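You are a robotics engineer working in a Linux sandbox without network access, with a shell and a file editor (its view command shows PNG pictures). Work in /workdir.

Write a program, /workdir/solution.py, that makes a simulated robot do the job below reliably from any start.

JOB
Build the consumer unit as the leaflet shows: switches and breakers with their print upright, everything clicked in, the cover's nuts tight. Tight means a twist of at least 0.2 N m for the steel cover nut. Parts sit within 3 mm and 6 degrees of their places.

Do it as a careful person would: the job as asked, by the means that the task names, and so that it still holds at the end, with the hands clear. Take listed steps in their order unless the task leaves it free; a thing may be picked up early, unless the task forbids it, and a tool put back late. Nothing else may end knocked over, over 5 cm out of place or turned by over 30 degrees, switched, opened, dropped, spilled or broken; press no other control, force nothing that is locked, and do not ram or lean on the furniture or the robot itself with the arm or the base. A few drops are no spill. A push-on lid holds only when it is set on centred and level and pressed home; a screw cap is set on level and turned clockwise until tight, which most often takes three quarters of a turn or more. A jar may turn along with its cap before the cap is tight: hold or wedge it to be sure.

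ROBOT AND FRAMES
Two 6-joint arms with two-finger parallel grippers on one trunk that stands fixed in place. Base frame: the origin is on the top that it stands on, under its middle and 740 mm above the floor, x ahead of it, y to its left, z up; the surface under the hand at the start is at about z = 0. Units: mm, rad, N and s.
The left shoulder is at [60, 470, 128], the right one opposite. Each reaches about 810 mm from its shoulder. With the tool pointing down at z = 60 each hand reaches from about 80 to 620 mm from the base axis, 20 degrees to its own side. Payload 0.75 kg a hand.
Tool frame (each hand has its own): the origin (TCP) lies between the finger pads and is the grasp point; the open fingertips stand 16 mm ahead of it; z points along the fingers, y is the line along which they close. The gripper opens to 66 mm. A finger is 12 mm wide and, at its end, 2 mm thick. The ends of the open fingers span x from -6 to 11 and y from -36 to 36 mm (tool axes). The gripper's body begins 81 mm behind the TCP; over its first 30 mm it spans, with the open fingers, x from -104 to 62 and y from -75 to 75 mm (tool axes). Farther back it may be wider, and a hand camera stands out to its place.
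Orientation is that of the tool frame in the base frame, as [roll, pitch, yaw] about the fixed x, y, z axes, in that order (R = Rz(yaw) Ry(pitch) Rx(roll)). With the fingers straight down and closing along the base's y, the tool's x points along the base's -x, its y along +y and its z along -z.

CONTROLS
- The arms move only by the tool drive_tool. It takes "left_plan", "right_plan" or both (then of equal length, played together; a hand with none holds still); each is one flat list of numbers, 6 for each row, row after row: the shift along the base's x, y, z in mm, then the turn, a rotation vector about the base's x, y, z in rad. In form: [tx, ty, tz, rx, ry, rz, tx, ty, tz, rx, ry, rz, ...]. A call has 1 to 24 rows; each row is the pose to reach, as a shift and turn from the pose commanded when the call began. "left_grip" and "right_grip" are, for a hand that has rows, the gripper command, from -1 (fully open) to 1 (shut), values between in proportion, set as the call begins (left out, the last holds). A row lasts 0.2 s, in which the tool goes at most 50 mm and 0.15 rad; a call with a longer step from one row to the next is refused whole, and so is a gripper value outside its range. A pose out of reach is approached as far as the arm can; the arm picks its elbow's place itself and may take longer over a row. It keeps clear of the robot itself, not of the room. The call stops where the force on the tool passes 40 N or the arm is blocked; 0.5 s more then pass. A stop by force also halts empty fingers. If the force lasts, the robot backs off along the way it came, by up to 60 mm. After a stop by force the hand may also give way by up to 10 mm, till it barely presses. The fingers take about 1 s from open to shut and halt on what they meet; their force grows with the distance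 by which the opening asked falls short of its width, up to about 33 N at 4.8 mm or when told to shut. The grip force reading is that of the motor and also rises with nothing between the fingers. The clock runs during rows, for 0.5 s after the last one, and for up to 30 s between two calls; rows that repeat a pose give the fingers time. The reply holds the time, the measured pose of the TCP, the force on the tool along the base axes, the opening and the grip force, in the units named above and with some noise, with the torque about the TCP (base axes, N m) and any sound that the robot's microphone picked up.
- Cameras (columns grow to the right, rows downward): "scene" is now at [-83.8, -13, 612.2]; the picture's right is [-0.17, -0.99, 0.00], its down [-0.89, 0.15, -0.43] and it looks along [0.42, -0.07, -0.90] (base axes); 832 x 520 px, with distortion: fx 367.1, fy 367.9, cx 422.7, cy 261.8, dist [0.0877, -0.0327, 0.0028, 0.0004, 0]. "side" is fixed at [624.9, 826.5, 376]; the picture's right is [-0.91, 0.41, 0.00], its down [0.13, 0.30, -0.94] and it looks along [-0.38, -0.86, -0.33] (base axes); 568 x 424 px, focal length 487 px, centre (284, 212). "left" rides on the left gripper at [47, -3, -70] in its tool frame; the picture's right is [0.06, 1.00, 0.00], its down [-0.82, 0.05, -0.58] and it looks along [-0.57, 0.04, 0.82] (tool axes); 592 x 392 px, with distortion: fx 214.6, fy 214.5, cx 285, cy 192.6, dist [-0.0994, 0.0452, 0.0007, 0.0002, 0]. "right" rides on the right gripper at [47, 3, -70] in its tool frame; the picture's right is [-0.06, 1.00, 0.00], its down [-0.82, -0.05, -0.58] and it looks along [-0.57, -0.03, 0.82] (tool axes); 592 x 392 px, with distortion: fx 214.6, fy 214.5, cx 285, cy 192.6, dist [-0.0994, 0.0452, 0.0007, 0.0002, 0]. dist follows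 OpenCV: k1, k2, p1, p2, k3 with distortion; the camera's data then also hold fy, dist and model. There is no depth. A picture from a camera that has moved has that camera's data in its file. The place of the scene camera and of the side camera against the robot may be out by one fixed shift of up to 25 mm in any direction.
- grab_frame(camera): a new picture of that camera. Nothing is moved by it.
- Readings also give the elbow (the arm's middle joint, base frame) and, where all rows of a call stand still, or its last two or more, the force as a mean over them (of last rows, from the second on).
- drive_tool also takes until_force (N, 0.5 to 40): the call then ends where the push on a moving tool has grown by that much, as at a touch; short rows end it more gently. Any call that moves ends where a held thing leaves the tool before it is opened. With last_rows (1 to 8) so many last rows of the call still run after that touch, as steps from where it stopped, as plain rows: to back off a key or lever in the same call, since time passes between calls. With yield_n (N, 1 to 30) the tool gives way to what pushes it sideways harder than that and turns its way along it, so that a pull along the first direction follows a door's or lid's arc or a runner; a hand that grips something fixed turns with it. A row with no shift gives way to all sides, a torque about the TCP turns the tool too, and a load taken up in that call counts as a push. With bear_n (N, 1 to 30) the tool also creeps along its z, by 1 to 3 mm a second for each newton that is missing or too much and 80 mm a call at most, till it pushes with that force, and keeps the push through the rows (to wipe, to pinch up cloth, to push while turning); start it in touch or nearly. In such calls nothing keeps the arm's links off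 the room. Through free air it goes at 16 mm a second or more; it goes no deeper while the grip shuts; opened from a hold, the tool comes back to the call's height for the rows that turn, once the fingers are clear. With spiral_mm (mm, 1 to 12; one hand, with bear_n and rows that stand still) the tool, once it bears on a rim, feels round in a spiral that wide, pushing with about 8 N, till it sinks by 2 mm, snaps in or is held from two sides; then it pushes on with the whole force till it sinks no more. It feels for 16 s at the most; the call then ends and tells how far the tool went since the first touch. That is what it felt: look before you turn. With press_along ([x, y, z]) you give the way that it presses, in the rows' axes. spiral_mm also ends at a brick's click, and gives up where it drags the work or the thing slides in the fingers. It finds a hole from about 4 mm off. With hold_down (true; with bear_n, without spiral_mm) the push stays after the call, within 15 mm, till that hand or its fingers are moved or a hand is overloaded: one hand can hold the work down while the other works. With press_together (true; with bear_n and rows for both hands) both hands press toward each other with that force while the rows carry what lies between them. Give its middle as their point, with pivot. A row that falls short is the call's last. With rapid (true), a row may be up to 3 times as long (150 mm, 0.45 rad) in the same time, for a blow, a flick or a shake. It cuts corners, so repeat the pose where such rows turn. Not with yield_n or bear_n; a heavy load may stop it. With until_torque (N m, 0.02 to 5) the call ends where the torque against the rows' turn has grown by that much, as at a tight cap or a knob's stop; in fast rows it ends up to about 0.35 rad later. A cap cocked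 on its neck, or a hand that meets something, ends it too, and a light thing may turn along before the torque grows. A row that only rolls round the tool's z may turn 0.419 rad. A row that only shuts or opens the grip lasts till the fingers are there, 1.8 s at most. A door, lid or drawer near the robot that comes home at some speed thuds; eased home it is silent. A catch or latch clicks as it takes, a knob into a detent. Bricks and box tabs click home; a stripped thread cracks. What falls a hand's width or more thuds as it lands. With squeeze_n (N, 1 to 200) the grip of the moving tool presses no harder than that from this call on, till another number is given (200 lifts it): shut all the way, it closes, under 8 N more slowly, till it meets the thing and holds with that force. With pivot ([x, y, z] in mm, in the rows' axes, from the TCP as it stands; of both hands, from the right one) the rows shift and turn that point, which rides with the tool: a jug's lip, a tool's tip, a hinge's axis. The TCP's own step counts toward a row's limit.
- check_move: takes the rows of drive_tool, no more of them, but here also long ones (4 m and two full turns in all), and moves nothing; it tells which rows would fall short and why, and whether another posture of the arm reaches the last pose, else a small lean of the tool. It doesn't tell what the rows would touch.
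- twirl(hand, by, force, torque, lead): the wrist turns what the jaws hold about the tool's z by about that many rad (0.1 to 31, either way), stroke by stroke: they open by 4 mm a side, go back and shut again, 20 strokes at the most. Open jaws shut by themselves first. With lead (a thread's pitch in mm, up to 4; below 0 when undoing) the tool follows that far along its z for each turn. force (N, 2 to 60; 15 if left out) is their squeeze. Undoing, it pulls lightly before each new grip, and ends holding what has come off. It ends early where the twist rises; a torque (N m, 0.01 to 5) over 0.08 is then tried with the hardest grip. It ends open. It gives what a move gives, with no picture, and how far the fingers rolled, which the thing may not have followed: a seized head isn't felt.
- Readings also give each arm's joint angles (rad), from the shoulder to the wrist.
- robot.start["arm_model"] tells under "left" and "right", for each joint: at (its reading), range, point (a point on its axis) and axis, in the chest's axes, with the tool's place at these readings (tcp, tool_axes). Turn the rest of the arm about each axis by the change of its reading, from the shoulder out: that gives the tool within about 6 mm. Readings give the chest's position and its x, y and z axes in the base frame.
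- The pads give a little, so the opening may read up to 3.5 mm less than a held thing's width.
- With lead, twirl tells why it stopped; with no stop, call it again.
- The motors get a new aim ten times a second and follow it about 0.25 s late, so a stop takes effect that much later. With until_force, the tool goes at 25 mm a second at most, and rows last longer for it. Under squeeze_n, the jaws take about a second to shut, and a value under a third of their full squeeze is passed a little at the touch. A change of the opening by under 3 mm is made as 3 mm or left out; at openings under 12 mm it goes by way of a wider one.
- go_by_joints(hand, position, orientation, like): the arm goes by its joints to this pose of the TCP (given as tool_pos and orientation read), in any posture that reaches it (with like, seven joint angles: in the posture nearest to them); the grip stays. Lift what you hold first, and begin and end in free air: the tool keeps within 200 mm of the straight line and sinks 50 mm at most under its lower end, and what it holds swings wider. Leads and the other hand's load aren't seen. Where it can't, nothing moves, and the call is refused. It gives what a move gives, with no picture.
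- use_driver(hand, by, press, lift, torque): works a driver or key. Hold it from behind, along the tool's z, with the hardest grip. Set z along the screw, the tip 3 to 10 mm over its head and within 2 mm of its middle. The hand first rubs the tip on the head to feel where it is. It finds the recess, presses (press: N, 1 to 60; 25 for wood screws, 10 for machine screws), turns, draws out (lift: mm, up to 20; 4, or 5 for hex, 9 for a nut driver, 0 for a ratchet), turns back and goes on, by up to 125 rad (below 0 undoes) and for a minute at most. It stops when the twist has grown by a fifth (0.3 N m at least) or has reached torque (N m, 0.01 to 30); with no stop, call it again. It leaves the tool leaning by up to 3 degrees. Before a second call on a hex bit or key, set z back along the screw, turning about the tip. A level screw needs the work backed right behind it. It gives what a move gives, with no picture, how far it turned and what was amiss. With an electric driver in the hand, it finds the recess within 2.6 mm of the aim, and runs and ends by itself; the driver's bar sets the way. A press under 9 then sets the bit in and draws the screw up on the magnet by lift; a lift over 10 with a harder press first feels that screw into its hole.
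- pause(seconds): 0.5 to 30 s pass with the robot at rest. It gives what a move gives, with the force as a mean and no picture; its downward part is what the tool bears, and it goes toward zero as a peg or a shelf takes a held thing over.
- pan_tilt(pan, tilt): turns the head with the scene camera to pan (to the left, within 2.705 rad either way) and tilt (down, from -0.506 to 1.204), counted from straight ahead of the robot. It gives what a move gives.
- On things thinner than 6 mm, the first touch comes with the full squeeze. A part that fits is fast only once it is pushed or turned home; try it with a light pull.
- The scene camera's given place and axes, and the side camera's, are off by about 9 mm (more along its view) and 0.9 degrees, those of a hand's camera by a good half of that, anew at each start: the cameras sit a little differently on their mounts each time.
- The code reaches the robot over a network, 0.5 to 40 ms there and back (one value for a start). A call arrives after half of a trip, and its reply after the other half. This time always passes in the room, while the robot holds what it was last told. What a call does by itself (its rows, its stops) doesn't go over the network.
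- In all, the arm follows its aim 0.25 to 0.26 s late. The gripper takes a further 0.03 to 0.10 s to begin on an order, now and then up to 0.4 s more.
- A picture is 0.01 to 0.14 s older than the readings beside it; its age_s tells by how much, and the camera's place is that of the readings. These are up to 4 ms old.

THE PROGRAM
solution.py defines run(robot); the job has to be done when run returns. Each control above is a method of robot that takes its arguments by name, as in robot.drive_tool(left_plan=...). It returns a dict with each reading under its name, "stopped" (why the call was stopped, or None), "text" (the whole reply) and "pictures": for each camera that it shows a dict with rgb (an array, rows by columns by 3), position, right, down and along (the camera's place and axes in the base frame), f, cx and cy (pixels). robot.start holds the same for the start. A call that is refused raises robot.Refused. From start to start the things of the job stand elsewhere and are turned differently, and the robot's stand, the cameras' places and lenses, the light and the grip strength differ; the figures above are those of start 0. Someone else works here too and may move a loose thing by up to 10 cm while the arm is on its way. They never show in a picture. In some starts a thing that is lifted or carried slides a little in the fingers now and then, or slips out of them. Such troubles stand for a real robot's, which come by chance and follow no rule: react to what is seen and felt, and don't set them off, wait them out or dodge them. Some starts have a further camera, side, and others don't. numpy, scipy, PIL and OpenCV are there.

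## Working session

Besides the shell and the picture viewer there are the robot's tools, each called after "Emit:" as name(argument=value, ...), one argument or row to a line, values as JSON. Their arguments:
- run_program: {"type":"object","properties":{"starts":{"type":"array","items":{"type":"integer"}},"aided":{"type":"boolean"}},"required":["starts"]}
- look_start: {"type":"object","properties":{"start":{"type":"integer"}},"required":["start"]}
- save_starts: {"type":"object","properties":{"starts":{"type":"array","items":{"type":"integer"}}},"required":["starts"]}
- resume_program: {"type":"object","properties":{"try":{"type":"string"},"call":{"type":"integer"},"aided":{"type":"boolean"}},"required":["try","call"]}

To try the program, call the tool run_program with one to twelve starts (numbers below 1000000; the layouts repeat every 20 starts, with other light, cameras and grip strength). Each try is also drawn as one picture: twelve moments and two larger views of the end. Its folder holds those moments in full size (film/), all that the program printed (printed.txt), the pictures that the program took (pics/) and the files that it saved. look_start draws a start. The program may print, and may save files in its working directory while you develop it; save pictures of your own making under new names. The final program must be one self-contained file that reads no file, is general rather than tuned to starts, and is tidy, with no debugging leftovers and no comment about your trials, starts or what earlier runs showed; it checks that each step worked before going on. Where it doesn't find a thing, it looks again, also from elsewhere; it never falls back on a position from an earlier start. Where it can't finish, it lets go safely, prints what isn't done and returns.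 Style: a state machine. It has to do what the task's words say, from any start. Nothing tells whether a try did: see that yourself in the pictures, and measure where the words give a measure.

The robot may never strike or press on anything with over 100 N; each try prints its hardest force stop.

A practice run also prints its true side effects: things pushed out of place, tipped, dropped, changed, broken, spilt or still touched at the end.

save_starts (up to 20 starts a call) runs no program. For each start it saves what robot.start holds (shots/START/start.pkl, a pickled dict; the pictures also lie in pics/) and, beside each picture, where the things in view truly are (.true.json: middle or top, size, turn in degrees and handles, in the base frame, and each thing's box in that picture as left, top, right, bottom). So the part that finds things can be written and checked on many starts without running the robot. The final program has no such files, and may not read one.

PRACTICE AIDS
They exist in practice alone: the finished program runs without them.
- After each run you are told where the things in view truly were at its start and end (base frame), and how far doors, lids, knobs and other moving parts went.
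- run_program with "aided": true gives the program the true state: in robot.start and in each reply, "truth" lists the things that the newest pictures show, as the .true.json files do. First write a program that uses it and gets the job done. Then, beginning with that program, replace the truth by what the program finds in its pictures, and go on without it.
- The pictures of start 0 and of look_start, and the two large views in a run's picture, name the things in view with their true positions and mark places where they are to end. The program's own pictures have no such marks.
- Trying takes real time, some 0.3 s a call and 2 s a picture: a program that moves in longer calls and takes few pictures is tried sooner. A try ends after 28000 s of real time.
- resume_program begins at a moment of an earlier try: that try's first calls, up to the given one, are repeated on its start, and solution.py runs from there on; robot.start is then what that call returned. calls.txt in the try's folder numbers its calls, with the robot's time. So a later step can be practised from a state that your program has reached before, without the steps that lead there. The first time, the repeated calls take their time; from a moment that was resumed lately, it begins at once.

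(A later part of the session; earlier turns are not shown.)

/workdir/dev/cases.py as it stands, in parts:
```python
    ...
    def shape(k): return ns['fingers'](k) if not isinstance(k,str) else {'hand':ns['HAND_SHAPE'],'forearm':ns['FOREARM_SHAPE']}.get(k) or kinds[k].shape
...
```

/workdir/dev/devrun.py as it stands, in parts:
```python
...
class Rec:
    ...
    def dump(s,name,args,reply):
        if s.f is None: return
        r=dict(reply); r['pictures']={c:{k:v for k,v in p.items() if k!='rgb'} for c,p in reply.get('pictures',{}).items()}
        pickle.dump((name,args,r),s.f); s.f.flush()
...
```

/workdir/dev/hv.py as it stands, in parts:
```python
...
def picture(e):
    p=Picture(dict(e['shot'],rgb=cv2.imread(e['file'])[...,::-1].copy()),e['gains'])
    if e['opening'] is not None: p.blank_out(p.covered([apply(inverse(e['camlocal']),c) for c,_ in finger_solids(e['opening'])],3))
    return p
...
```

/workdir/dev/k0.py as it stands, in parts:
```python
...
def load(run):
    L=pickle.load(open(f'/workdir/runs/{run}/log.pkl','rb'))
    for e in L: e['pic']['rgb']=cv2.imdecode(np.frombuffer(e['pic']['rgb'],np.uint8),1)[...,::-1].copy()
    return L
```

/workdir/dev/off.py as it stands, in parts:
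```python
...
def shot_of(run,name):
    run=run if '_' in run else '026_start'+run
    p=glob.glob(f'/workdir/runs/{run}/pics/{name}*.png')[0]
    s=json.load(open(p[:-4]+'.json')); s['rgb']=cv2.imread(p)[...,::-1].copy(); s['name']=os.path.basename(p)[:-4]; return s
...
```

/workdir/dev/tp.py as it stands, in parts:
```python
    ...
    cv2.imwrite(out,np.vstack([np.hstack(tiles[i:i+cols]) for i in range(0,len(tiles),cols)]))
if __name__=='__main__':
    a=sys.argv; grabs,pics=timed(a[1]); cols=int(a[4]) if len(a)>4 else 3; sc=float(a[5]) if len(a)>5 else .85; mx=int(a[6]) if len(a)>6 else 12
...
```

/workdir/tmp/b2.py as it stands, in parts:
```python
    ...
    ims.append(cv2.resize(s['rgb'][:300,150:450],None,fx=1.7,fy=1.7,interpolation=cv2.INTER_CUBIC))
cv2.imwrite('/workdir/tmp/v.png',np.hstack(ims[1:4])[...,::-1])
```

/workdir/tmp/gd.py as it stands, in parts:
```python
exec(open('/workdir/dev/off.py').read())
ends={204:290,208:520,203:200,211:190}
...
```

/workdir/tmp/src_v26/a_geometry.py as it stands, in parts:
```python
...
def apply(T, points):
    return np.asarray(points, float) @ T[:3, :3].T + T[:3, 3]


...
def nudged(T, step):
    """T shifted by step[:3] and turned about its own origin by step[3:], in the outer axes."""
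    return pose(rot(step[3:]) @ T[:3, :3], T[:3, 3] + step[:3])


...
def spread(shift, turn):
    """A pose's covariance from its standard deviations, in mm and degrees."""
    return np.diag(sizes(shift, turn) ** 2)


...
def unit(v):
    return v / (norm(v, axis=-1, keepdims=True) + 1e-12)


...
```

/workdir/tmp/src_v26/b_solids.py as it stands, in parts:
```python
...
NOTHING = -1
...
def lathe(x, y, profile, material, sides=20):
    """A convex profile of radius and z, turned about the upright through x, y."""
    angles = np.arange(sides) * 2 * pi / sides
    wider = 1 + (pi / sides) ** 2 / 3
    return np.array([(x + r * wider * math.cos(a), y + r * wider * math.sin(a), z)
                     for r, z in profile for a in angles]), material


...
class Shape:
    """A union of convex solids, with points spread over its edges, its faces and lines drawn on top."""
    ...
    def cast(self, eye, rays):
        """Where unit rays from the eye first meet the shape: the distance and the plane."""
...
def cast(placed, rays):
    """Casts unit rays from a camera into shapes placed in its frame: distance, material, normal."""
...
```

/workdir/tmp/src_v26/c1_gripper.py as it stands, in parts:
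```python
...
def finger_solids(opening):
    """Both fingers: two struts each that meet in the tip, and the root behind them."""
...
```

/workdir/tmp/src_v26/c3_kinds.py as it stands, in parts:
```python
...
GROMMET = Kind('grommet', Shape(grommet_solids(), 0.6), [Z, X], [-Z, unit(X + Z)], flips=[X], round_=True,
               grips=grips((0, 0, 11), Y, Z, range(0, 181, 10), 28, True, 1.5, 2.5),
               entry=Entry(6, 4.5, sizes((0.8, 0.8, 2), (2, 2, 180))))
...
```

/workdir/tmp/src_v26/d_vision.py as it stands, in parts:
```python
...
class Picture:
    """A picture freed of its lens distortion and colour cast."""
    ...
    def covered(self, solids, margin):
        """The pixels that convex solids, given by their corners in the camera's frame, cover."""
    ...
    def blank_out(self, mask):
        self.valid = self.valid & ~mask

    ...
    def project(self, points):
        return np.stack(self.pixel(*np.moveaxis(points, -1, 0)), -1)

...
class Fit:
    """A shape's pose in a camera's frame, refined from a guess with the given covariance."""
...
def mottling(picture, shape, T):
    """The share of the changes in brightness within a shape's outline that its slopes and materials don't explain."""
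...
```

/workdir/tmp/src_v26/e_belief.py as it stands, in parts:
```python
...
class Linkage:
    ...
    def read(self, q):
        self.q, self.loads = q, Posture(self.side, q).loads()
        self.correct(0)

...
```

```bash
cd /workdir; cat > tmp/ph.py <<'E'
def shaded(picture, shape, T, steps=6, K=0.35, NOISE=1.5, BL=0.9, dbg=None):
    corners = picture.project(apply(T, shape.hull))
    low, high = np.clip([corners.min(0) - 8, corners.max(0) + 9], 0, (picture.width, picture.height)).astype(int)
    if (high - low).min() < 20:
        return T, 9.0
    window = np.s_[low[1]:high[1], low[0]:high[0]]
    rays, seen, valid = picture.rays(np.mgrid[low[0]:high[0], low[1]:high[1]].T), picture.rgb[window], picture.valid[window]
    blur = lambda a, s: cv2.GaussianBlur(np.float32(a), (0, 0), s)
    slope = norm(np.gradient(seen, axis=(0, 1)), axis=0)
    sigma = np.hypot(NOISE, K * norm(slope, axis=2) / 3 ** .5)
    for it in range(steps + 1):
        depth, paint, normal = (a.reshape(*valid.shape, -1) for a in cast([(shape, T)], rays.reshape(-1, 3)))
        inside = paint != NOTHING
        near = cv2.dilate(np.uint8(inside), np.ones((5, 5))) > 0
        outside = (~near & valid)[..., None]
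        behind = blur(seen * outside, 1.5) / (blur(outside, 1.5)[..., None] + 1e-9)
        terms = blur(np.dstack([inside, normal, normal[..., [0, 0, 1, 0, 1]] * normal[..., [1, 2, 2, 0, 1]]]), BL)
        behind = behind * (1 - terms[..., :1])
        use = (cv2.dilate(np.uint8(inside), np.ones((3, 3))) > 0) & valid & ((terms[..., 0] > .99) | (blur(outside, 1.5) > 0.02))
        if use.sum() < 60:
            return T, 9.0
        weight = 1 / sigma[use]
        for _ in range(2):
            shade = np.linalg.lstsq(terms[use] * weight[:, None], (seen - behind)[use] * weight[:, None], rcond=1e-3)[0]
            model = terms @ shade + behind
            miss = (seen - model)[use] / sigma[use][:, None]
            size = (miss ** 2).mean(1)
            weight = 1 / sigma[use] / np.sqrt(1 + size / 2)
        if it == steps:
            break
        dv, du = (g[use] for g in np.gradient(model, axis=(0, 1)))
        points = rays[use] * np.minimum(cv2.erode(depth[..., 0], np.ones((3, 3)))[use], 1e3)[:, None]
        g = np.stack([du, dv, -(du * points[:, :1] + dv * points[:, 1:2]) / points[:, 2:]], -1) * (picture.f / points[:, 2])[:, None, None]
        J = (np.concatenate([g, np.cross((points - T[:3, 3])[:, None], g)], -1) * weight[:, None, None]).reshape(-1, 6)
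        r = ((seen - model)[use] * weight[:, None]).ravel()
        T = nudged(T, -1.3 * np.linalg.solve(J.T @ J + 30 * np.linalg.inv(spread(1.5, 4)), J.T @ r))
    if dbg is not None:
        dbg.append((seen, np.where(use[..., None], model, 0)))
    return T, np.log1p(size / 2).mean()
E
cat > tmp/ge.py <<'E'
exec(open('/workdir/dev/off.py').read()); exec(open('/workdir/tmp/ph.py').read())
import time
D=pickle.load(open('/workdir/tmp/gd_200.pkl','rb'))+pickle.load(open('/workdir/tmp/gd_206.pkl','rb'))
def pic_for(d):
    pic=Picture(shot_of(str(d['n']),d['name']),d['gains']); pic.blank_out(pic.covered([apply(d['tool'],c) for c,_ in finger_solids(d['op'])],3)); return pic
def old(pic,T,m): return m*m/mottling(pic,GROMMET.shape,T)
def tile(a,s=100,hi=None): return cv2.resize(np.uint8(np.clip(a/(hi or 90),0,1)**.8*255),(s,s),interpolation=cv2.INTER_CUBIC)
if __name__=='__main__':
    t0=time.time()
    for d in D:
        pic=pic_for(d); dbg=[]
        r=[shaded(pic,GROMMET.shape,T,dbg=dbg) for T in d['poses']]
        d['new']=[x[1] for x in r]; d['ref']=[x[0] for x in r]; d['old']=[old(pic,T,m) for T,m in zip(d['poses'],d['match'])]; d['dbg']=dbg
    print(time.time()-t0); pickle.dump(D,open('/workdir/tmp/ge.pkl','wb'))
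    a=np.array([np.log(d['new'][1]/d['new'][0]) for d in D]); b=np.array([np.log(d['old'][0]/d['old'][1]) for d in D])
    print(len(D),'disagree',(a*b<0).sum(),np.percentile(abs(a),[5,10,25,50,75]).round(2),np.percentile(abs(b),[5,10,25,50,75]).round(2))
    tiles=[]
    for i,d in enumerate(D):
        if len(d['dbg'])==2 and (a[i]*b[i]<0 or abs(a[i])<.08):
            k=int(a[i]<0); hi=np.percentile(d['dbg'][k][1].max(2),85)*1.5+10
            im=np.hstack([tile(d['dbg'][0][0],hi=hi),tile(d['dbg'][k][1],hi=hi),tile(d['dbg'][1-k][1],hi=hi)])
            cv2.putText(im,f"{i} {d['n']} {d['t']:.0f} n{abs(a[i]):.2f} o{b[i]*np.sign(a[i]):.2f}",(2,10),0,.38,(255,255,0),1); tiles.append(im)
    print(len(tiles)); tiles=tiles[:70]; tiles+=[tiles[0]*0]*(-len(tiles)%5)
    cv2.imwrite('/workdir/tmp/v.png',np.vstack([np.hstack(tiles[i:i+5]) for i in range(0,len(tiles),5)])[...,::-1])
E
export OMP_NUM_THREADS=1 OPENBLAS_NUM_THREADS=1; python3 tmp/ge.py
```

```text
37.09000825881958
338 disagree 34 [0.05 0.09 0.17 0.27 0.4 ] [0.07 0.12 0.22 0.37 0.54]
46
```

View /workdir/tmp/v.png

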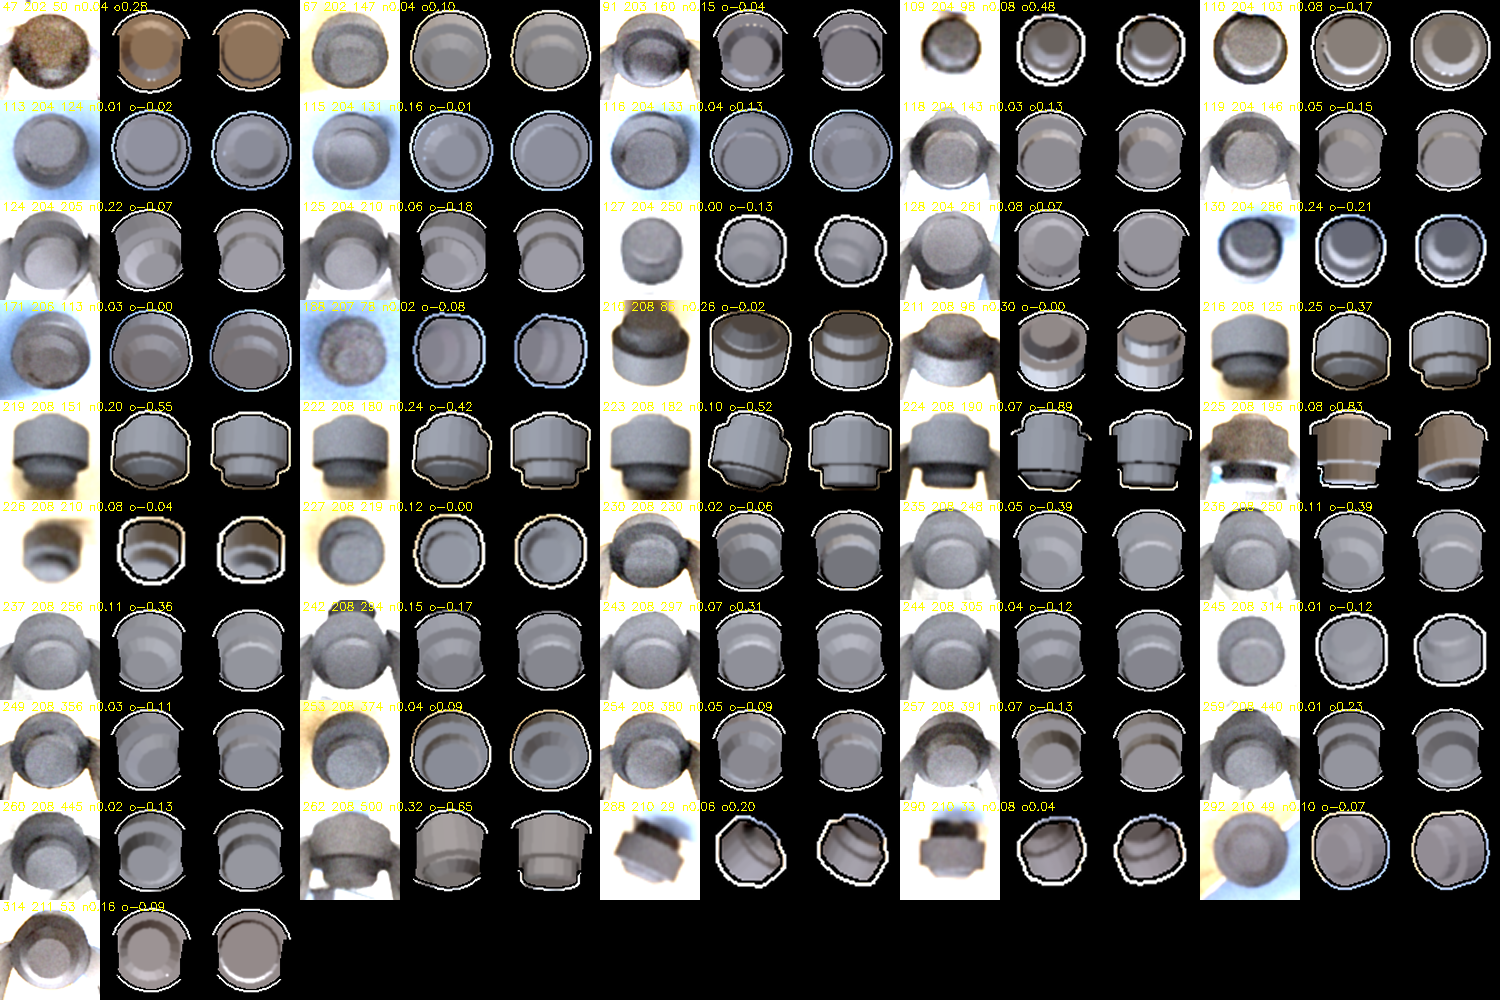

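```bash
cd /workdir; cat > tmp/gz.py <<'E'
__name__='x'; exec(open('/workdir/tmp/ge.py').read())
D=pickle.load(open('/workdir/tmp/ge.pkl','rb')); tiles=[]
for i in map(int,sys.argv[1:]):
    d=D[i]; pic=pic_for(d); k=int(d['old'][1]>d['old'][0]); T=d['poses'][k]
    c=pic.project(apply(T,GROMMET.shape.middle)); r=int(21*pic.f/apply(T,GROMMET.shape.middle)[2]); c=c.round().astype(int)
    a=pic.rgb[max(c[1]-r,0):c[1]+r,c[0]-r:c[0]+r]; g=np.log(a.mean(2)+6); m=g[r//2:3*r//2,r//2:3*r//2]; lo,hi=np.percentile(m,[1,99]); 
    im=cv2.cvtColor(cv2.resize(np.uint8(np.clip((g-lo+.1)/(hi-lo+.4),0,1)*255),(260,260),interpolation=cv2.INTER_CUBIC),cv2.COLOR_GRAY2BGR)
    cv2.putText(im,f"{i} {d['n']} {d['t']:.0f}",(2,12),0,.45,(0,0,255),1); tiles.append(im)
tiles+=[tiles[0]*0]*(-len(tiles)%6)
cv2.imwrite('/workdir/tmp/v.png',np.vstack([np.hstack(tiles[i:i+6]) for i in range(0,len(tiles),6)]))
E
export OMP_NUM_THREADS=1; python3 tmp/gz.py 210 211 216 219 223 224 225 262 290 286 110 113 115 118 124 128 230 236 243 254 257 260 314 91 47 5 8 30 205 207
```

```text
(no output)
```

View /workdir/tmp/v.png

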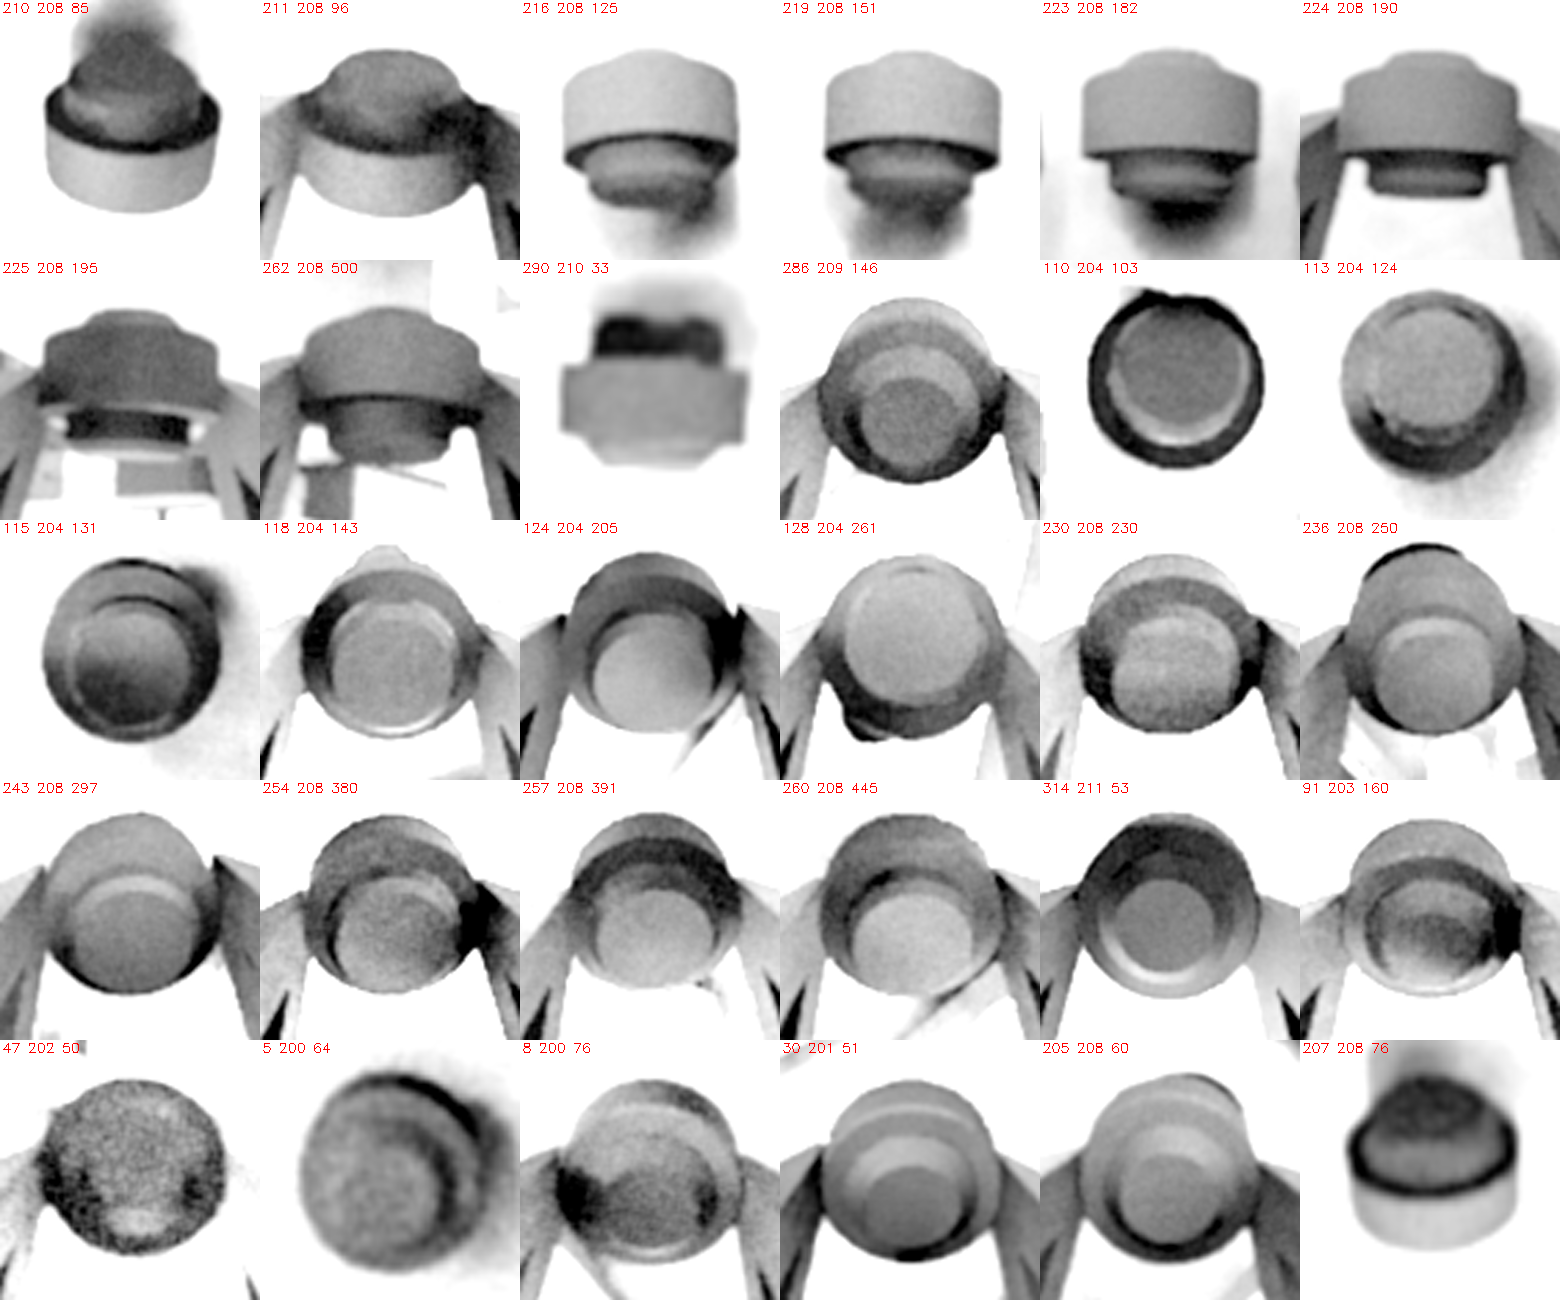

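```bash
cd /workdir; cat > tmp/gs.py <<'E'
__name__='x'; exec(open('/workdir/tmp/ge.py').read())
D=pickle.load(open('/workdir/tmp/ge.pkl','rb')); last=None
for i,d in enumerate(D):
    f=[-unit(T[:3,3])@T[:3,2] for T in d['poses']]; k=int(f[1]>f[0])
    o=np.log(d['old'][k]/d['old'][1-k]); n=np.log(d['new'][1-k]/d['new'][k])
    if d['n']!=last: print('\n',d['n'],end=': '); last=d['n']
    print(f"[{i} {d['t']:.0f}{'h' if d['op']<30 else ''}{'s' if f[k]<.55 else ''} {o*10:.0f}/{n*10:.0f}]",end='')
E
export OMP_NUM_THREADS=1; python3 tmp/gs.py
```

```text
 200: [0 25s 7/8][1 28 5/6][2 44h 3/1][3 50h 6/4][4 61 4/5][5 64 5/4][6 68 2/2][7 70 2/2][8 76h 2/1][9 80h 5/4][10 82h 3/3][11 88h 3/2][12 106 6/5][13 108 4/3][14 110 7/4][15 114 2/1][16 116 3/1][17 121h 3/2][18 125h 3/2][19 134 4/5][20 144 3/3][21 147 1/1][22 150 1/1]
 201: [23 27 8/7][24 29 11/9][25 33 8/6][26 34 4/4][27 40h 3/3][28 44h 4/3][29 47h 4/2][30 51h 3/2][31 58 7/7][32 64 6/6][33 66 4/5][34 78h 5/3][35 82h 6/4][36 90 5/8][37 101 5/4][38 105 3/3][39 106 3/2][40 112h 4/2][41 114h 5/3][42 117h 5/3][43 122h 4/3][44 129 9/6]
 202: [45 27s -6/-4][46 37s 1/2][47 50h 3/0][48 56h 10/6][49 67 3/4][50 71 5/4][51 74 1/2][52 76 1/2][53 82h 1/1][54 86h 3/2][55 89h 3/2][56 93h 3/2][57 99 5/3][58 104 6/4][59 107 7/5][60 111 4/3][61 112 3/3][62 118h 5/3][63 122h 4/1][64 132 2/2][65 141 5/5][66 144 1/1][67 147 1/0]
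 203: [68 25 3/3][69 32 5/4][70 35 4/3][71 39 6/4][72 42 5/4][73 48h 7/6][74 52h 6/4][75 55h 6/4][76 59h 6/5][77 65 6/5][78 70 7/6][79 72 8/4][80 76 4/4][81 77 4/4][82 84h 2/1][83 92h 3/3][84 102 4/4][85 115 5/5][86 132s 3/1][87 137 5/6][88 149 4/4][89 152 1/1][90 155 2/1][91 160h -0/1][92 166h 4/4][93 168h 4/2][94 170h 4/2][95 174h 4/3]
 204: [96 28 2/4][97 32 4/5][98 37s 5/3][99 48 1/4][100 52 6/5][101 56 3/2][102 58 3/2][103 64h 2/2][104 67h 4/3][105 70h 2/3][106 74h 4/3][107 83 7/5][108 94 3/3][109 98 5/1][110 103 2/-1][111 110h -0/-1][112 116h 2/3][113 124 0/-0][114 127 -1/-1][115 131 -0/2][116 133 -1/-0][117 138h 1/2][118 143h -1/-0][119 146h -2/1][120 151h 5/3][121 176 -1/-2][122 184 -3/-2][123 201h 3/2][124 205h -1/2][125 210h -2/1][126 221 -0/-1][127 250 -1/0][128 261h 1/1][129 268h 1/2][130 286 2/-2]
 205: [131 30 3/5][132 36 6/6][133 41 4/3][134 43 4/3][135 48h 4/3][136 53h 4/3][137 56h 3/2][138 60h 4/2][139 76 10/9][140 79 3/3][141 83 4/2][142 85 3/3][143 90h 2/2][144 95h 6/4][145 105 7/6][146 113 7/6][147 117 3/2][148 118 5/3][149 123h 4/3][150 126h 3/2][151 128h 3/3][152 133h 3/2][153 140 8/6]
 206: [154 26 3/3][155 30 4/3][156 33 6/4][157 35 4/2][158 40h 2/2][159 44h 1/2][160 47h 4/3][161 53h 3/3][162 66 8/8][163 70 5/2][164 74 4/2][165 76 3/2][166 82h 3/2][167 86h 1/1][168 96 4/2][169 108 4/3][170 111 1/3][171 113 -0/0][172 119h 2/1][173 122h 3/3][174 125h 3/3][175 127h 3/3][176 130h 3/3][177 136 7/6]
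 207: [178 21 4/5][179 30 6/7][180 34 2/1][181 35 4/2][182 42h 2/1][183 44h 8/3][184 47h 6/3][185 56h 6/3][186 65 7/4][187 69 9/5][188 78 -1/0][189 81 1/1][190 83 2/2][191 89h 4/4][192 92h 3/1][193 95h 2/2][194 97h 3/2][195 102h 2/2][196 109 5/4]
 208: [197 28 6/5][198 34 4/5][199 36 4/3][200 40 4/3][201 42 4/3][202 47h 4/4][203 50h 4/2][204 53h 4/2][205 60h 4/2][206 67 6/6][207 76 6/6][208 79s 2/5][209 83 3/1][210 85 -0/3][211 96h -0/3][212 99h 2/1][213 102h 2/4][214 113 4/4][215 120 6/3][216 125s -4/2][217 137 3/3][218 144 6/4][219 151s -6/2][220 165 4/4][221 175 4/4][222 180s -4/2][223 182s -5/1][224 190hs -9/1][225 195hs -8/-1][226 210 0/-1][227 219 0/-1][228 223 -1/-1][229 224 -2/-1][230 230h -1/0][231 235h -2/-1][232 238h -4/-2][233 243h -3/-2][234 244h -4/-2][235 248h -4/0][236 250h -4/1][237 256h -4/1][238 266 -3/-4][239 275 1/3][240 278 -1/-3][241 282 -2/-1][242 294h -2/1][243 297h -3/-1][244 305h -1/0][245 314 -1/0][246 324 -1/-3][247 328 -0/-3][248 332 -5/-2][249 356h -1/0][250 367s 2/2][251 369 -1/-1][252 373 -2/-2][253 374 -1/-0][254 380h -1/0][255 385h 3/3][256 388h 2/2][257 391h -1/1][258 396h 3/2][259 440h -2/-0][260 445h -1/0][261 465 -4/-3][262 500h -6/3][263 507hs -7/-2]
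 209: [264 26 7/9][265 35 12/6][266 42h 5/1][267 48h 2/1][268 59 3/3][269 62 7/5][270 65 2/2][271 67 4/4][272 74h 2/2][273 77h 6/3][274 80h 2/1][275 87h 4/2][276 98 4/4][277 100 5/4][278 104 2/2][279 105 4/2][280 111h 4/4][281 114h 1/2][282 124 8/6][283 134 6/7][284 137 3/3][285 139 3/3][286 146h 3/3][287 149h 4/2]
 210: [288 29s 2/1][289 32s 0/1][290 33s 0/1][291 44 2/3][292 49 -1/1][293 52 1/2][294 61h 6/4][295 66h 10/7][296 69h 8/7][297 75h 7/6][298 82 7/7][299 88 7/6][300 91 6/6][301 95 2/4][302 97 2/4][303 103h 7/7][304 108h 3/2][305 111h 2/2][306 112h 3/1][307 115h 3/2][308 122 6/6]
 211: [309 27 6/7][310 34 5/4][311 39 5/4][312 42 5/4][313 49h 4/2][314 53h -1/2][315 64 7/8][316 68 4/3][317 72 3/2][318 86 7/6][319 89 9/7][320 92 6/3][321 94 5/3][322 100h 4/2][323 104h 5/2][324 114 9/5][325 123 8/6][326 127 8/5][327 128 5/4][328 135h 5/3][329 142h 4/2][330 145h 4/2][331 153h 3/2][332 159 4/2][333 171 7/5][334 174 9/6][335 178 8/6][336 180 8/5][337 185h 9/5]
```

```bash
cd /workdir; sed -i 's/(260,260)/(S,S)/; s/%6/%C/; s/i:i+6/i:i+C/; s/len(tiles),6)/len(tiles),C)/; s/^D=pickle/S,C=int(os.environ.get("S",260)),int(os.environ.get("C",6)); D=pickle/' tmp/gz.py; export OMP_NUM_THREADS=1; S=144 C=11 python3 tmp/gz.py 45 46 86 96 97 98 $(seq 107 130) $(seq 207 263) 288 289 290 291 292 293; grep -i -m2 grommet tmp/truth.txt
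```

```text
   cable grommet [436.0, 289.0, 20.0] [28.0, 28.0, 21.0] 113.0 0 [9.0, 30.0] 
   cable grommet [493.0, 415.0, 14.0] [28.0, 28.0, 21.0] -176.0 90 [-3.0, 30.0] 
```

View /workdir/tmp/v.png

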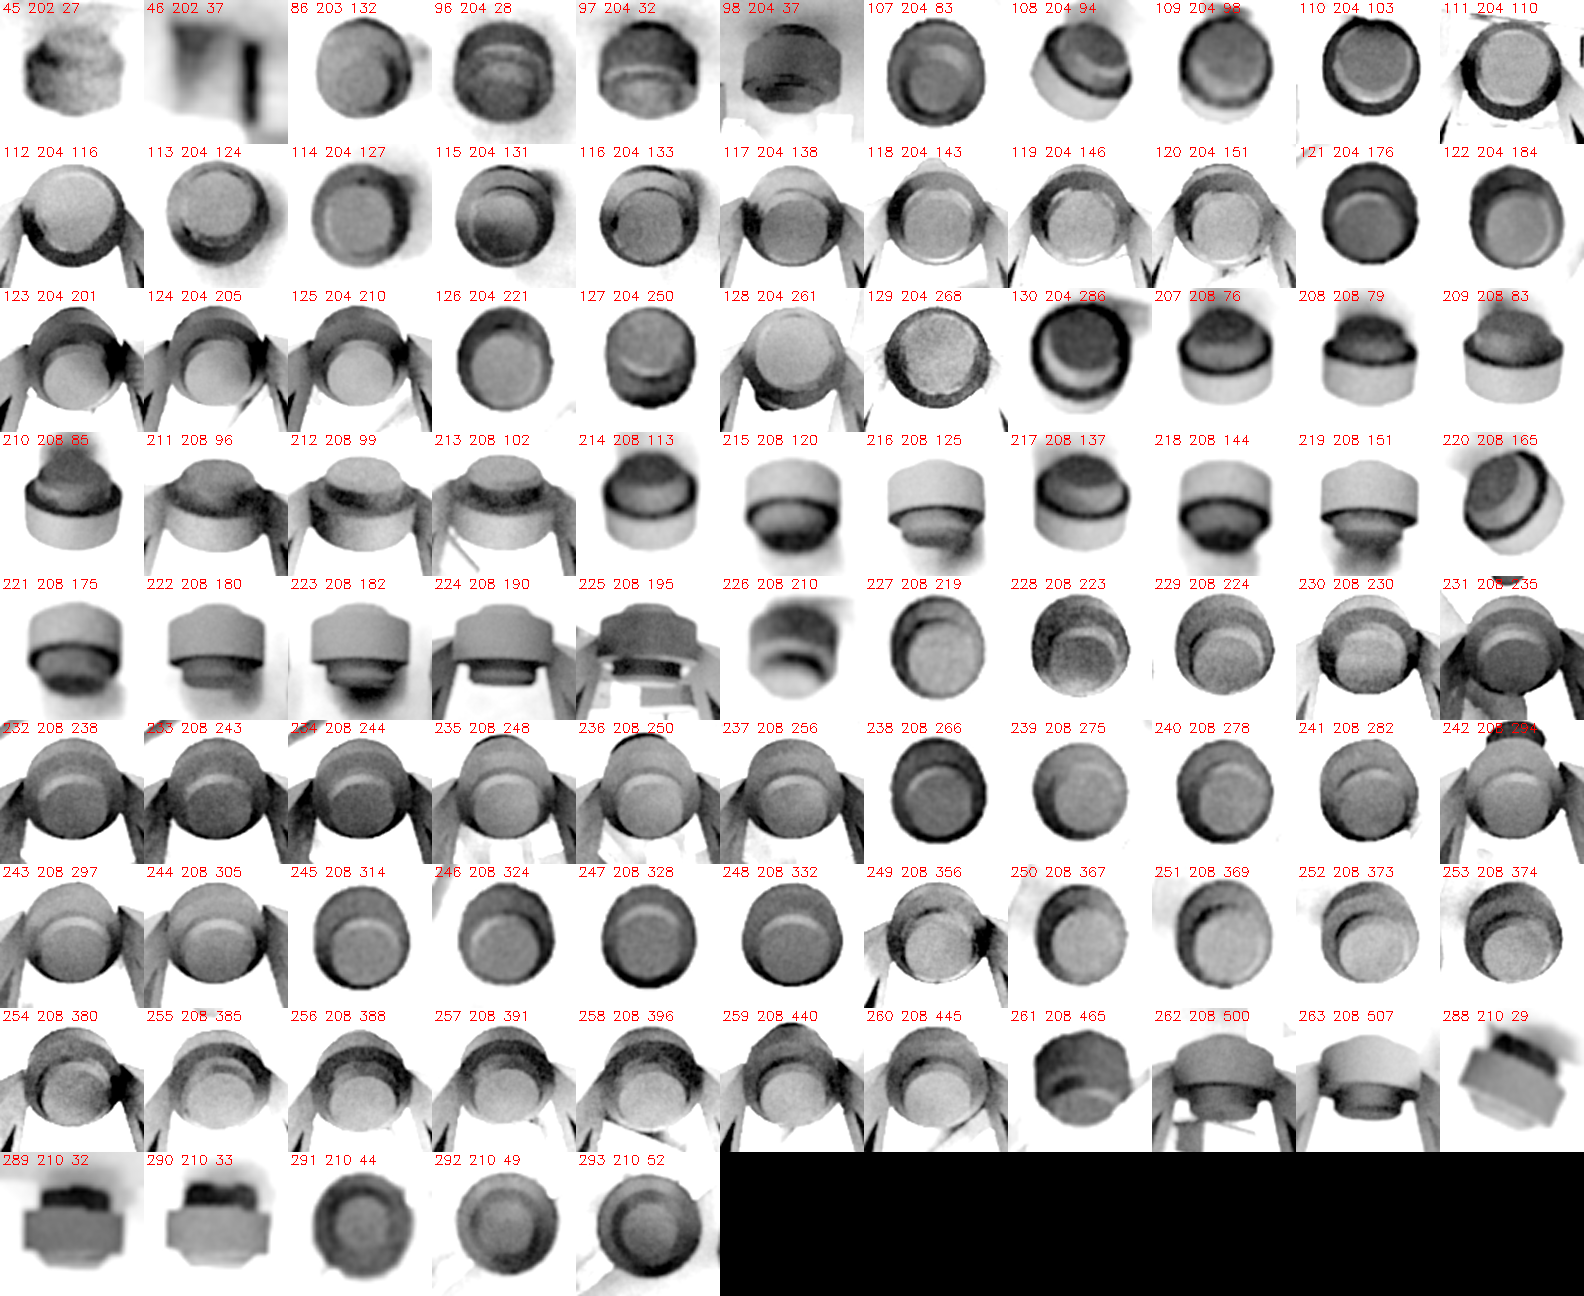

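```bash
cd /workdir; cat > tmp/gp.py <<'E'
__name__='x'; exec(open('/workdir/tmp/ge.py').read())
D=pickle.load(open('/workdir/tmp/ge.pkl','rb'))
SP=set(range(108,131))|set(range(207,264)); SKIP={45,46,86,288,289,290,250}
def prof(p): 
    a,b,c,d,e,f,g,h,i,j,k=p
    return Shape([lathe(0,0,[(a,0),(b,c),(d,e)],'black',24),lathe(0,0,[(14-k,e),(14,e+k+.01),(14,f-g),(14-g,f)],'black',24),lathe(0,0,[(h,f),(h-.01,f+i),(j,21)],'black',24)],.6)
def crop_pic(d):
    pic=pic_for(d); return pic
for i,d in enumerate(D):
    f=[-unit(T[:3,3])@T[:3,2] for T in d['poses']]; k=int(f[1]>f[0]); d['true']=1-k if i in SP else k; d['i']=i
def shaded2(picture, shape, T, steps=5, K=0.35, NOISE=1.5, BL=0.9, mode='B', dbg=None):
    corners = picture.project(apply(T, shape.hull))
    low, high = np.clip([corners.min(0) - 7, corners.max(0) + 8], 0, (picture.width, picture.height)).astype(int)
    window = np.s_[low[1]:high[1], low[0]:high[0]]
    rays, seen, valid = picture.rays(np.mgrid[low[0]:high[0], low[1]:high[1]].T), picture.rgb[window].mean(2), picture.valid[window]
    blur = lambda a, s: cv2.GaussianBlur(np.float32(a), (0, 0), s)
    sigma = np.hypot(NOISE, K * norm(np.gradient(seen), axis=0))
    ring = np.unique(shape.planes[:,2:].round(2)+0.0,axis=0,return_inverse=True)[1].ravel()
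    for it in range(steps + 1):
        depth, plane = (a.reshape(valid.shape) for a in shape.cast(-T[:3,:3].T@T[:3,3], rays.reshape(-1, 3)@T[:3,:3]))
        inside = np.isfinite(depth); normal=shape.planes[plane,:3]; hot=ring[plane][...,None]==np.arange(ring.max()+1)
        near = cv2.dilate(np.uint8(inside), np.ones((5, 5))) > 0
        outside = (~near & valid)
        behind = blur(seen * outside, 1.5) / (blur(outside, 1.5) + 1e-9)
        if mode=='A': terms=np.dstack([inside, normal, normal[..., [0, 0, 1, 0, 1]] * normal[..., [1, 2, 2, 0, 1]]])
        if mode=='B': terms=np.dstack([inside, hot, normal[...,:2], normal[..., [0, 0, 1, 0]] * normal[..., [1, 2, 2, 0]]])
        if mode in 'CD':
            P=((rays*np.minimum(depth,1e3)[...,None]-T[:3,3])@T[:3,:3])/14
            if mode=='C': terms=np.dstack([inside,hot,hot*P[...,:1],hot*P[...,1:2],P[...,[0,0,1]]*P[...,[0,1,1]]])
            else: terms=np.dstack([inside, hot, normal[...,:2], normal[..., [0, 0, 1, 0]] * normal[..., [1, 2, 2, 0]],P,P[...,[0,0,1]]*P[...,[0,1,1]]])
        terms = blur(terms*inside[...,None], BL)
        behind = behind * (1 - terms[..., 0])
        use = (cv2.dilate(np.uint8(inside), np.ones((3, 3))) > 0) & valid & ((terms[..., 0] > .99) | (blur(outside, 1.5) > 0.02))
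        weight = 1 / sigma[use]; A=terms[use].astype(float)
        for _ in range(2):
            W=A*weight[:,None]
            shade = np.linalg.solve(W.T@W+1e-4*np.eye(A.shape[1]), W.T@((seen - behind)[use] * weight))
            model = terms @ shade + behind
            size = ((seen - model)[use] / sigma[use]) ** 2
            weight = 1 / sigma[use] / np.sqrt(1 + size / 2)
        if it == steps: break
        dv, du = (g[use] for g in np.gradient(model))
        points = rays[use] * np.minimum(cv2.erode(depth, np.ones((3, 3)))[use], 1e3)[:, None]
        g = np.column_stack([du, dv, -(du * points[:, 0] + dv * points[:, 1]) / points[:, 2]]) * (picture.f / points[:, 2:])
        J = np.hstack([g, np.cross(points - T[:3, 3], g)]) * weight[:, None]
        T = nudged(T, -1.3 * np.linalg.solve(J.T @ J + 10 * np.linalg.inv(spread(1.5, 4)), J.T @ ((seen - model)[use] * weight)))
    if dbg is not None: dbg.append((seen, np.where(use, model, 0)))
    return T, np.log1p(size / 2).mean()
P0=np.array([8.5,9.9,1.4,9.9,6,17,.8,10.2,.7,7.1,0.3])
E
cat > tmp/gq.py <<'E'
exec(open('/workdir/tmp/gp.py').read())
S=[D[i] for i in (110,111,115,118,124,128,130,209,210,211,213,216,219,222,223,224,228,232,236,243,253,257,262,263, 1,3,9,24,28,30,48,73,74,76,79,144,183,184,205,265,286,295,296,303,314,319,337,98)]
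for d in S: d['pic']=pic_for(d); d['T']=d['poses'][d['true']]
mode=sys.argv[1]; p=P0.copy()
def cost(p,steps,keep=False):
    sh=prof(p); tot=0
    for d in S:
        T,c=shaded2(d['pic'],sh,d['T'],steps,mode=mode); tot+=np.log(c)
        if keep: d['T']=T
    return tot/len(S)
for rnd,h in enumerate((.5,.4,.3,.25)):
    c0=cost(p,4,True)
    for k in range(len(p)):
        e=np.eye(len(p))[k]*h; a,b=cost(np.maximum(p-e,.02),1),cost(p+e,1); c=cost(p,1)
        cur=a+b-2*c; st=np.clip((a-b)/2/cur,-1.5,1.5) if cur>0 else 1.5*np.sign(a-b); p=np.maximum(p+st*e,.02)
    print(mode,round(c0,3),p.round(2).tolist(),flush=True)
E
export OMP_NUM_THREADS=1 OPENBLAS_NUM_THREADS=1; (time python3 tmp/gq.py C) 2>&1 | grep -v '^$' & python3 tmp/gq.py D; wait
```

```text
D -0.912 [8.51, 10.12, 1.45, 9.83, 5.92, 17.01, 0.58, 10.21, 1.17, 7.11, 0.17]
D -0.937 [8.57, 10.21, 1.31, 9.88, 5.94, 16.94, 0.54, 10.17, 1.3, 7.11, 0.1]
D -0.946 [8.59, 10.18, 1.39, 9.88, 5.97, 16.93, 0.53, 10.14, 1.25, 7.11, 0.08]
D -0.948 [8.62, 10.19, 1.49, 9.91, 6.01, 16.95, 0.52, 10.16, 1.24, 7.12, 0.02]
C -0.945 [8.53, 9.89, 1.78, 9.82, 5.89, 16.91, 0.46, 9.91, 0.29, 7.13, 0.39]
C -1.001 [8.56, 9.86, 1.73, 9.85, 5.89, 16.79, 0.51, 9.91, 0.38, 7.12, 0.47]
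C -1.01 [8.55, 9.85, 1.84, 9.89, 5.83, 16.74, 0.51, 9.91, 0.46, 7.1, 0.5]
C -1.011 [8.55, 9.8, 1.88, 9.91, 5.83, 16.72, 0.5, 9.89, 0.34, 7.09, 0.46]
real	4m29.441s
user	3m11.998s
sys	1m14.668s
```

```bash
cd /workdir; cat > tmp/gr.py <<'E'
exec(open('/workdir/tmp/gp.py').read())
import time
NEW=Shape([lathe(0,0,[(8.5,0),(10,1.5),(10,6)],'black'),lathe(0,0,[(14,6),(14,17)],'black',24),lathe(0,0,[(10.1,17),(10.1,18),(7.1,21)],'black')],.6)
CH=Shape([lathe(0,0,[(8.5,0),(10,1.5),(10,6)],'black'),lathe(0,0,[(14,6),(14,16.4),(13.4,17)],'black',24),lathe(0,0,[(10.1,17),(10.1,18),(7.1,21)],'black')],.6)
half=int(sys.argv[1]); R={}
for d in D[half::2]:
    if d['i'] in SKIP: continue
    pic=pic_for(d); t=d['true']; r={'old':np.log(d['old'][t]/d['old'][1-t])}
    fits=[max((Fit(pic,NEW,T,spread(2,3),(),sd) for sd in range(2)),key=lambda f:f.match) for T in d['poses']]
    m=[f.match**2/mottling(pic,NEW,f.pose) for f in fits]; r['new']=np.log(m[t]/m[1-t]); r['match']=np.log(fits[t].match/fits[1-t].match)
    for mode,sh,nm in (('A',NEW,'A'),('B',NEW,'B'),('C',NEW,'C'),('D',NEW,'D'),('C',CH,'Cch'),('D',CH,'Dch')):
        c=[shaded2(pic,sh,f.pose,mode=mode)[1] for f in fits]; r[nm]=np.log(c[1-t]/c[t])
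    R[d['i']]=r
pickle.dump(R,open(f'/workdir/tmp/gr{half}.pkl','wb'))
E
cat > tmp/gr2.py <<'E'
import pickle,numpy as np
R={**pickle.load(open('/workdir/tmp/gr0.pkl','rb')),**pickle.load(open('/workdir/tmp/gr1.pkl','rb'))}
SP=set(range(108,131))|set(range(207,264))
for k in next(iter(R.values())):
    for nm,sel in (('spig',lambda i:i in SP),('cone',lambda i:i not in SP)):
        v=np.array([r[k] for i,r in R.items() if sel(i)]); print(f'{k:5} {nm} n{len(v)} wrong {(v<0).sum():3}',np.percentile(v,[0,5,25,50,75]).round(2),end='   ')
    print()
E
export OMP_NUM_THREADS=1 OPENBLAS_NUM_THREADS=1; python3 tmp/gr.py 0 & python3 tmp/gr.py 1; wait; python3 tmp/gr2.py
```

```text
old   spig n79 wrong  28 [-0.6  -0.45 -0.16  0.09  0.22]   old   cone n252 wrong   5 [-0.09  0.13  0.29  0.41  0.59]   
new   spig n79 wrong  27 [-0.51 -0.34 -0.09  0.1   0.28]   new   cone n252 wrong   6 [-0.65  0.06  0.22  0.32  0.43]   
match spig n79 wrong  13 [-0.1  -0.03  0.02  0.03  0.06]   match cone n252 wrong  18 [-0.36 -0.01  0.02  0.04  0.06]   
A     spig n79 wrong  43 [-0.49 -0.38 -0.18 -0.01  0.11]   A     cone n252 wrong   2 [-0.04  0.07  0.14  0.22  0.37]   
B     spig n79 wrong  13 [-0.35 -0.13  0.07  0.25  0.35]   B     cone n252 wrong  20 [-0.19 -0.02  0.07  0.16  0.3 ]   
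C     spig n79 wrong  13 [-0.26 -0.16  0.11  0.34  0.53]   C     cone n252 wrong  11 [-0.1   0.01  0.16  0.3   0.5 ]   
D     spig n79 wrong  19 [-0.4  -0.18  0.06  0.26  0.42]   D     cone n252 wrong   5 [-0.09  0.05  0.21  0.34  0.49]   
Cch   spig n79 wrong  12 [-0.31 -0.22  0.1   0.31  0.46]   Cch   cone n252 wrong   9 [-0.08  0.02  0.23  0.38  0.54]   
Dch   spig n79 wrong  19 [-0.37 -0.24  0.07  0.27  0.38]   Dch   cone n252 wrong   5 [-0.08  0.07  0.27  0.43  0.57]   
```

```bash
cd /workdir; cat > tmp/gv.py <<'E'
exec(open('/workdir/tmp/gp.py').read())
R={**pickle.load(open('/workdir/tmp/gr0.pkl','rb')),**pickle.load(open('/workdir/tmp/gr1.pkl','rb'))}
CH=Shape([lathe(0,0,[(8.5,0),(10,1.5),(10,6)],'black'),lathe(0,0,[(14,6),(14,16.4),(13.4,17)],'black',24),lathe(0,0,[(10.1,17),(10.1,18),(7.1,21)],'black')],.6)
tiles=[]
for i in sorted(R):
    if R[i]['Cch']<0:
        d=D[i]; pic=pic_for(d); t=d['true']; dbg=[]
        for T in (d['poses'][t],d['poses'][1-t]): shaded2(pic,CH,T,mode='C',dbg=dbg)
        hi=np.percentile(dbg[0][1][dbg[0][1]>0],70)*1.7
        im=cv2.cvtColor(np.hstack([tile(a,130,hi) for a in (dbg[0][0],dbg[0][1],dbg[1][1])]),cv2.COLOR_GRAY2BGR)
        cv2.putText(im,f"{i} {R[i]['Cch']:.2f} m{R[i]['match']:.2f} n{R[i]['new']:.2f}",(132,10),0,.42,(0,255,255),1); tiles.append(im)
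tiles+=[tiles[0]*0]*(-len(tiles)%4)
cv2.imwrite('/workdir/tmp/v.png',np.vstack([np.hstack(tiles[i:i+4]) for i in range(0,len(tiles),4)]))
E
export OMP_NUM_THREADS=1 OPENBLAS_NUM_THREADS=1; python3 tmp/gv.py
```

```text
(no output)
```

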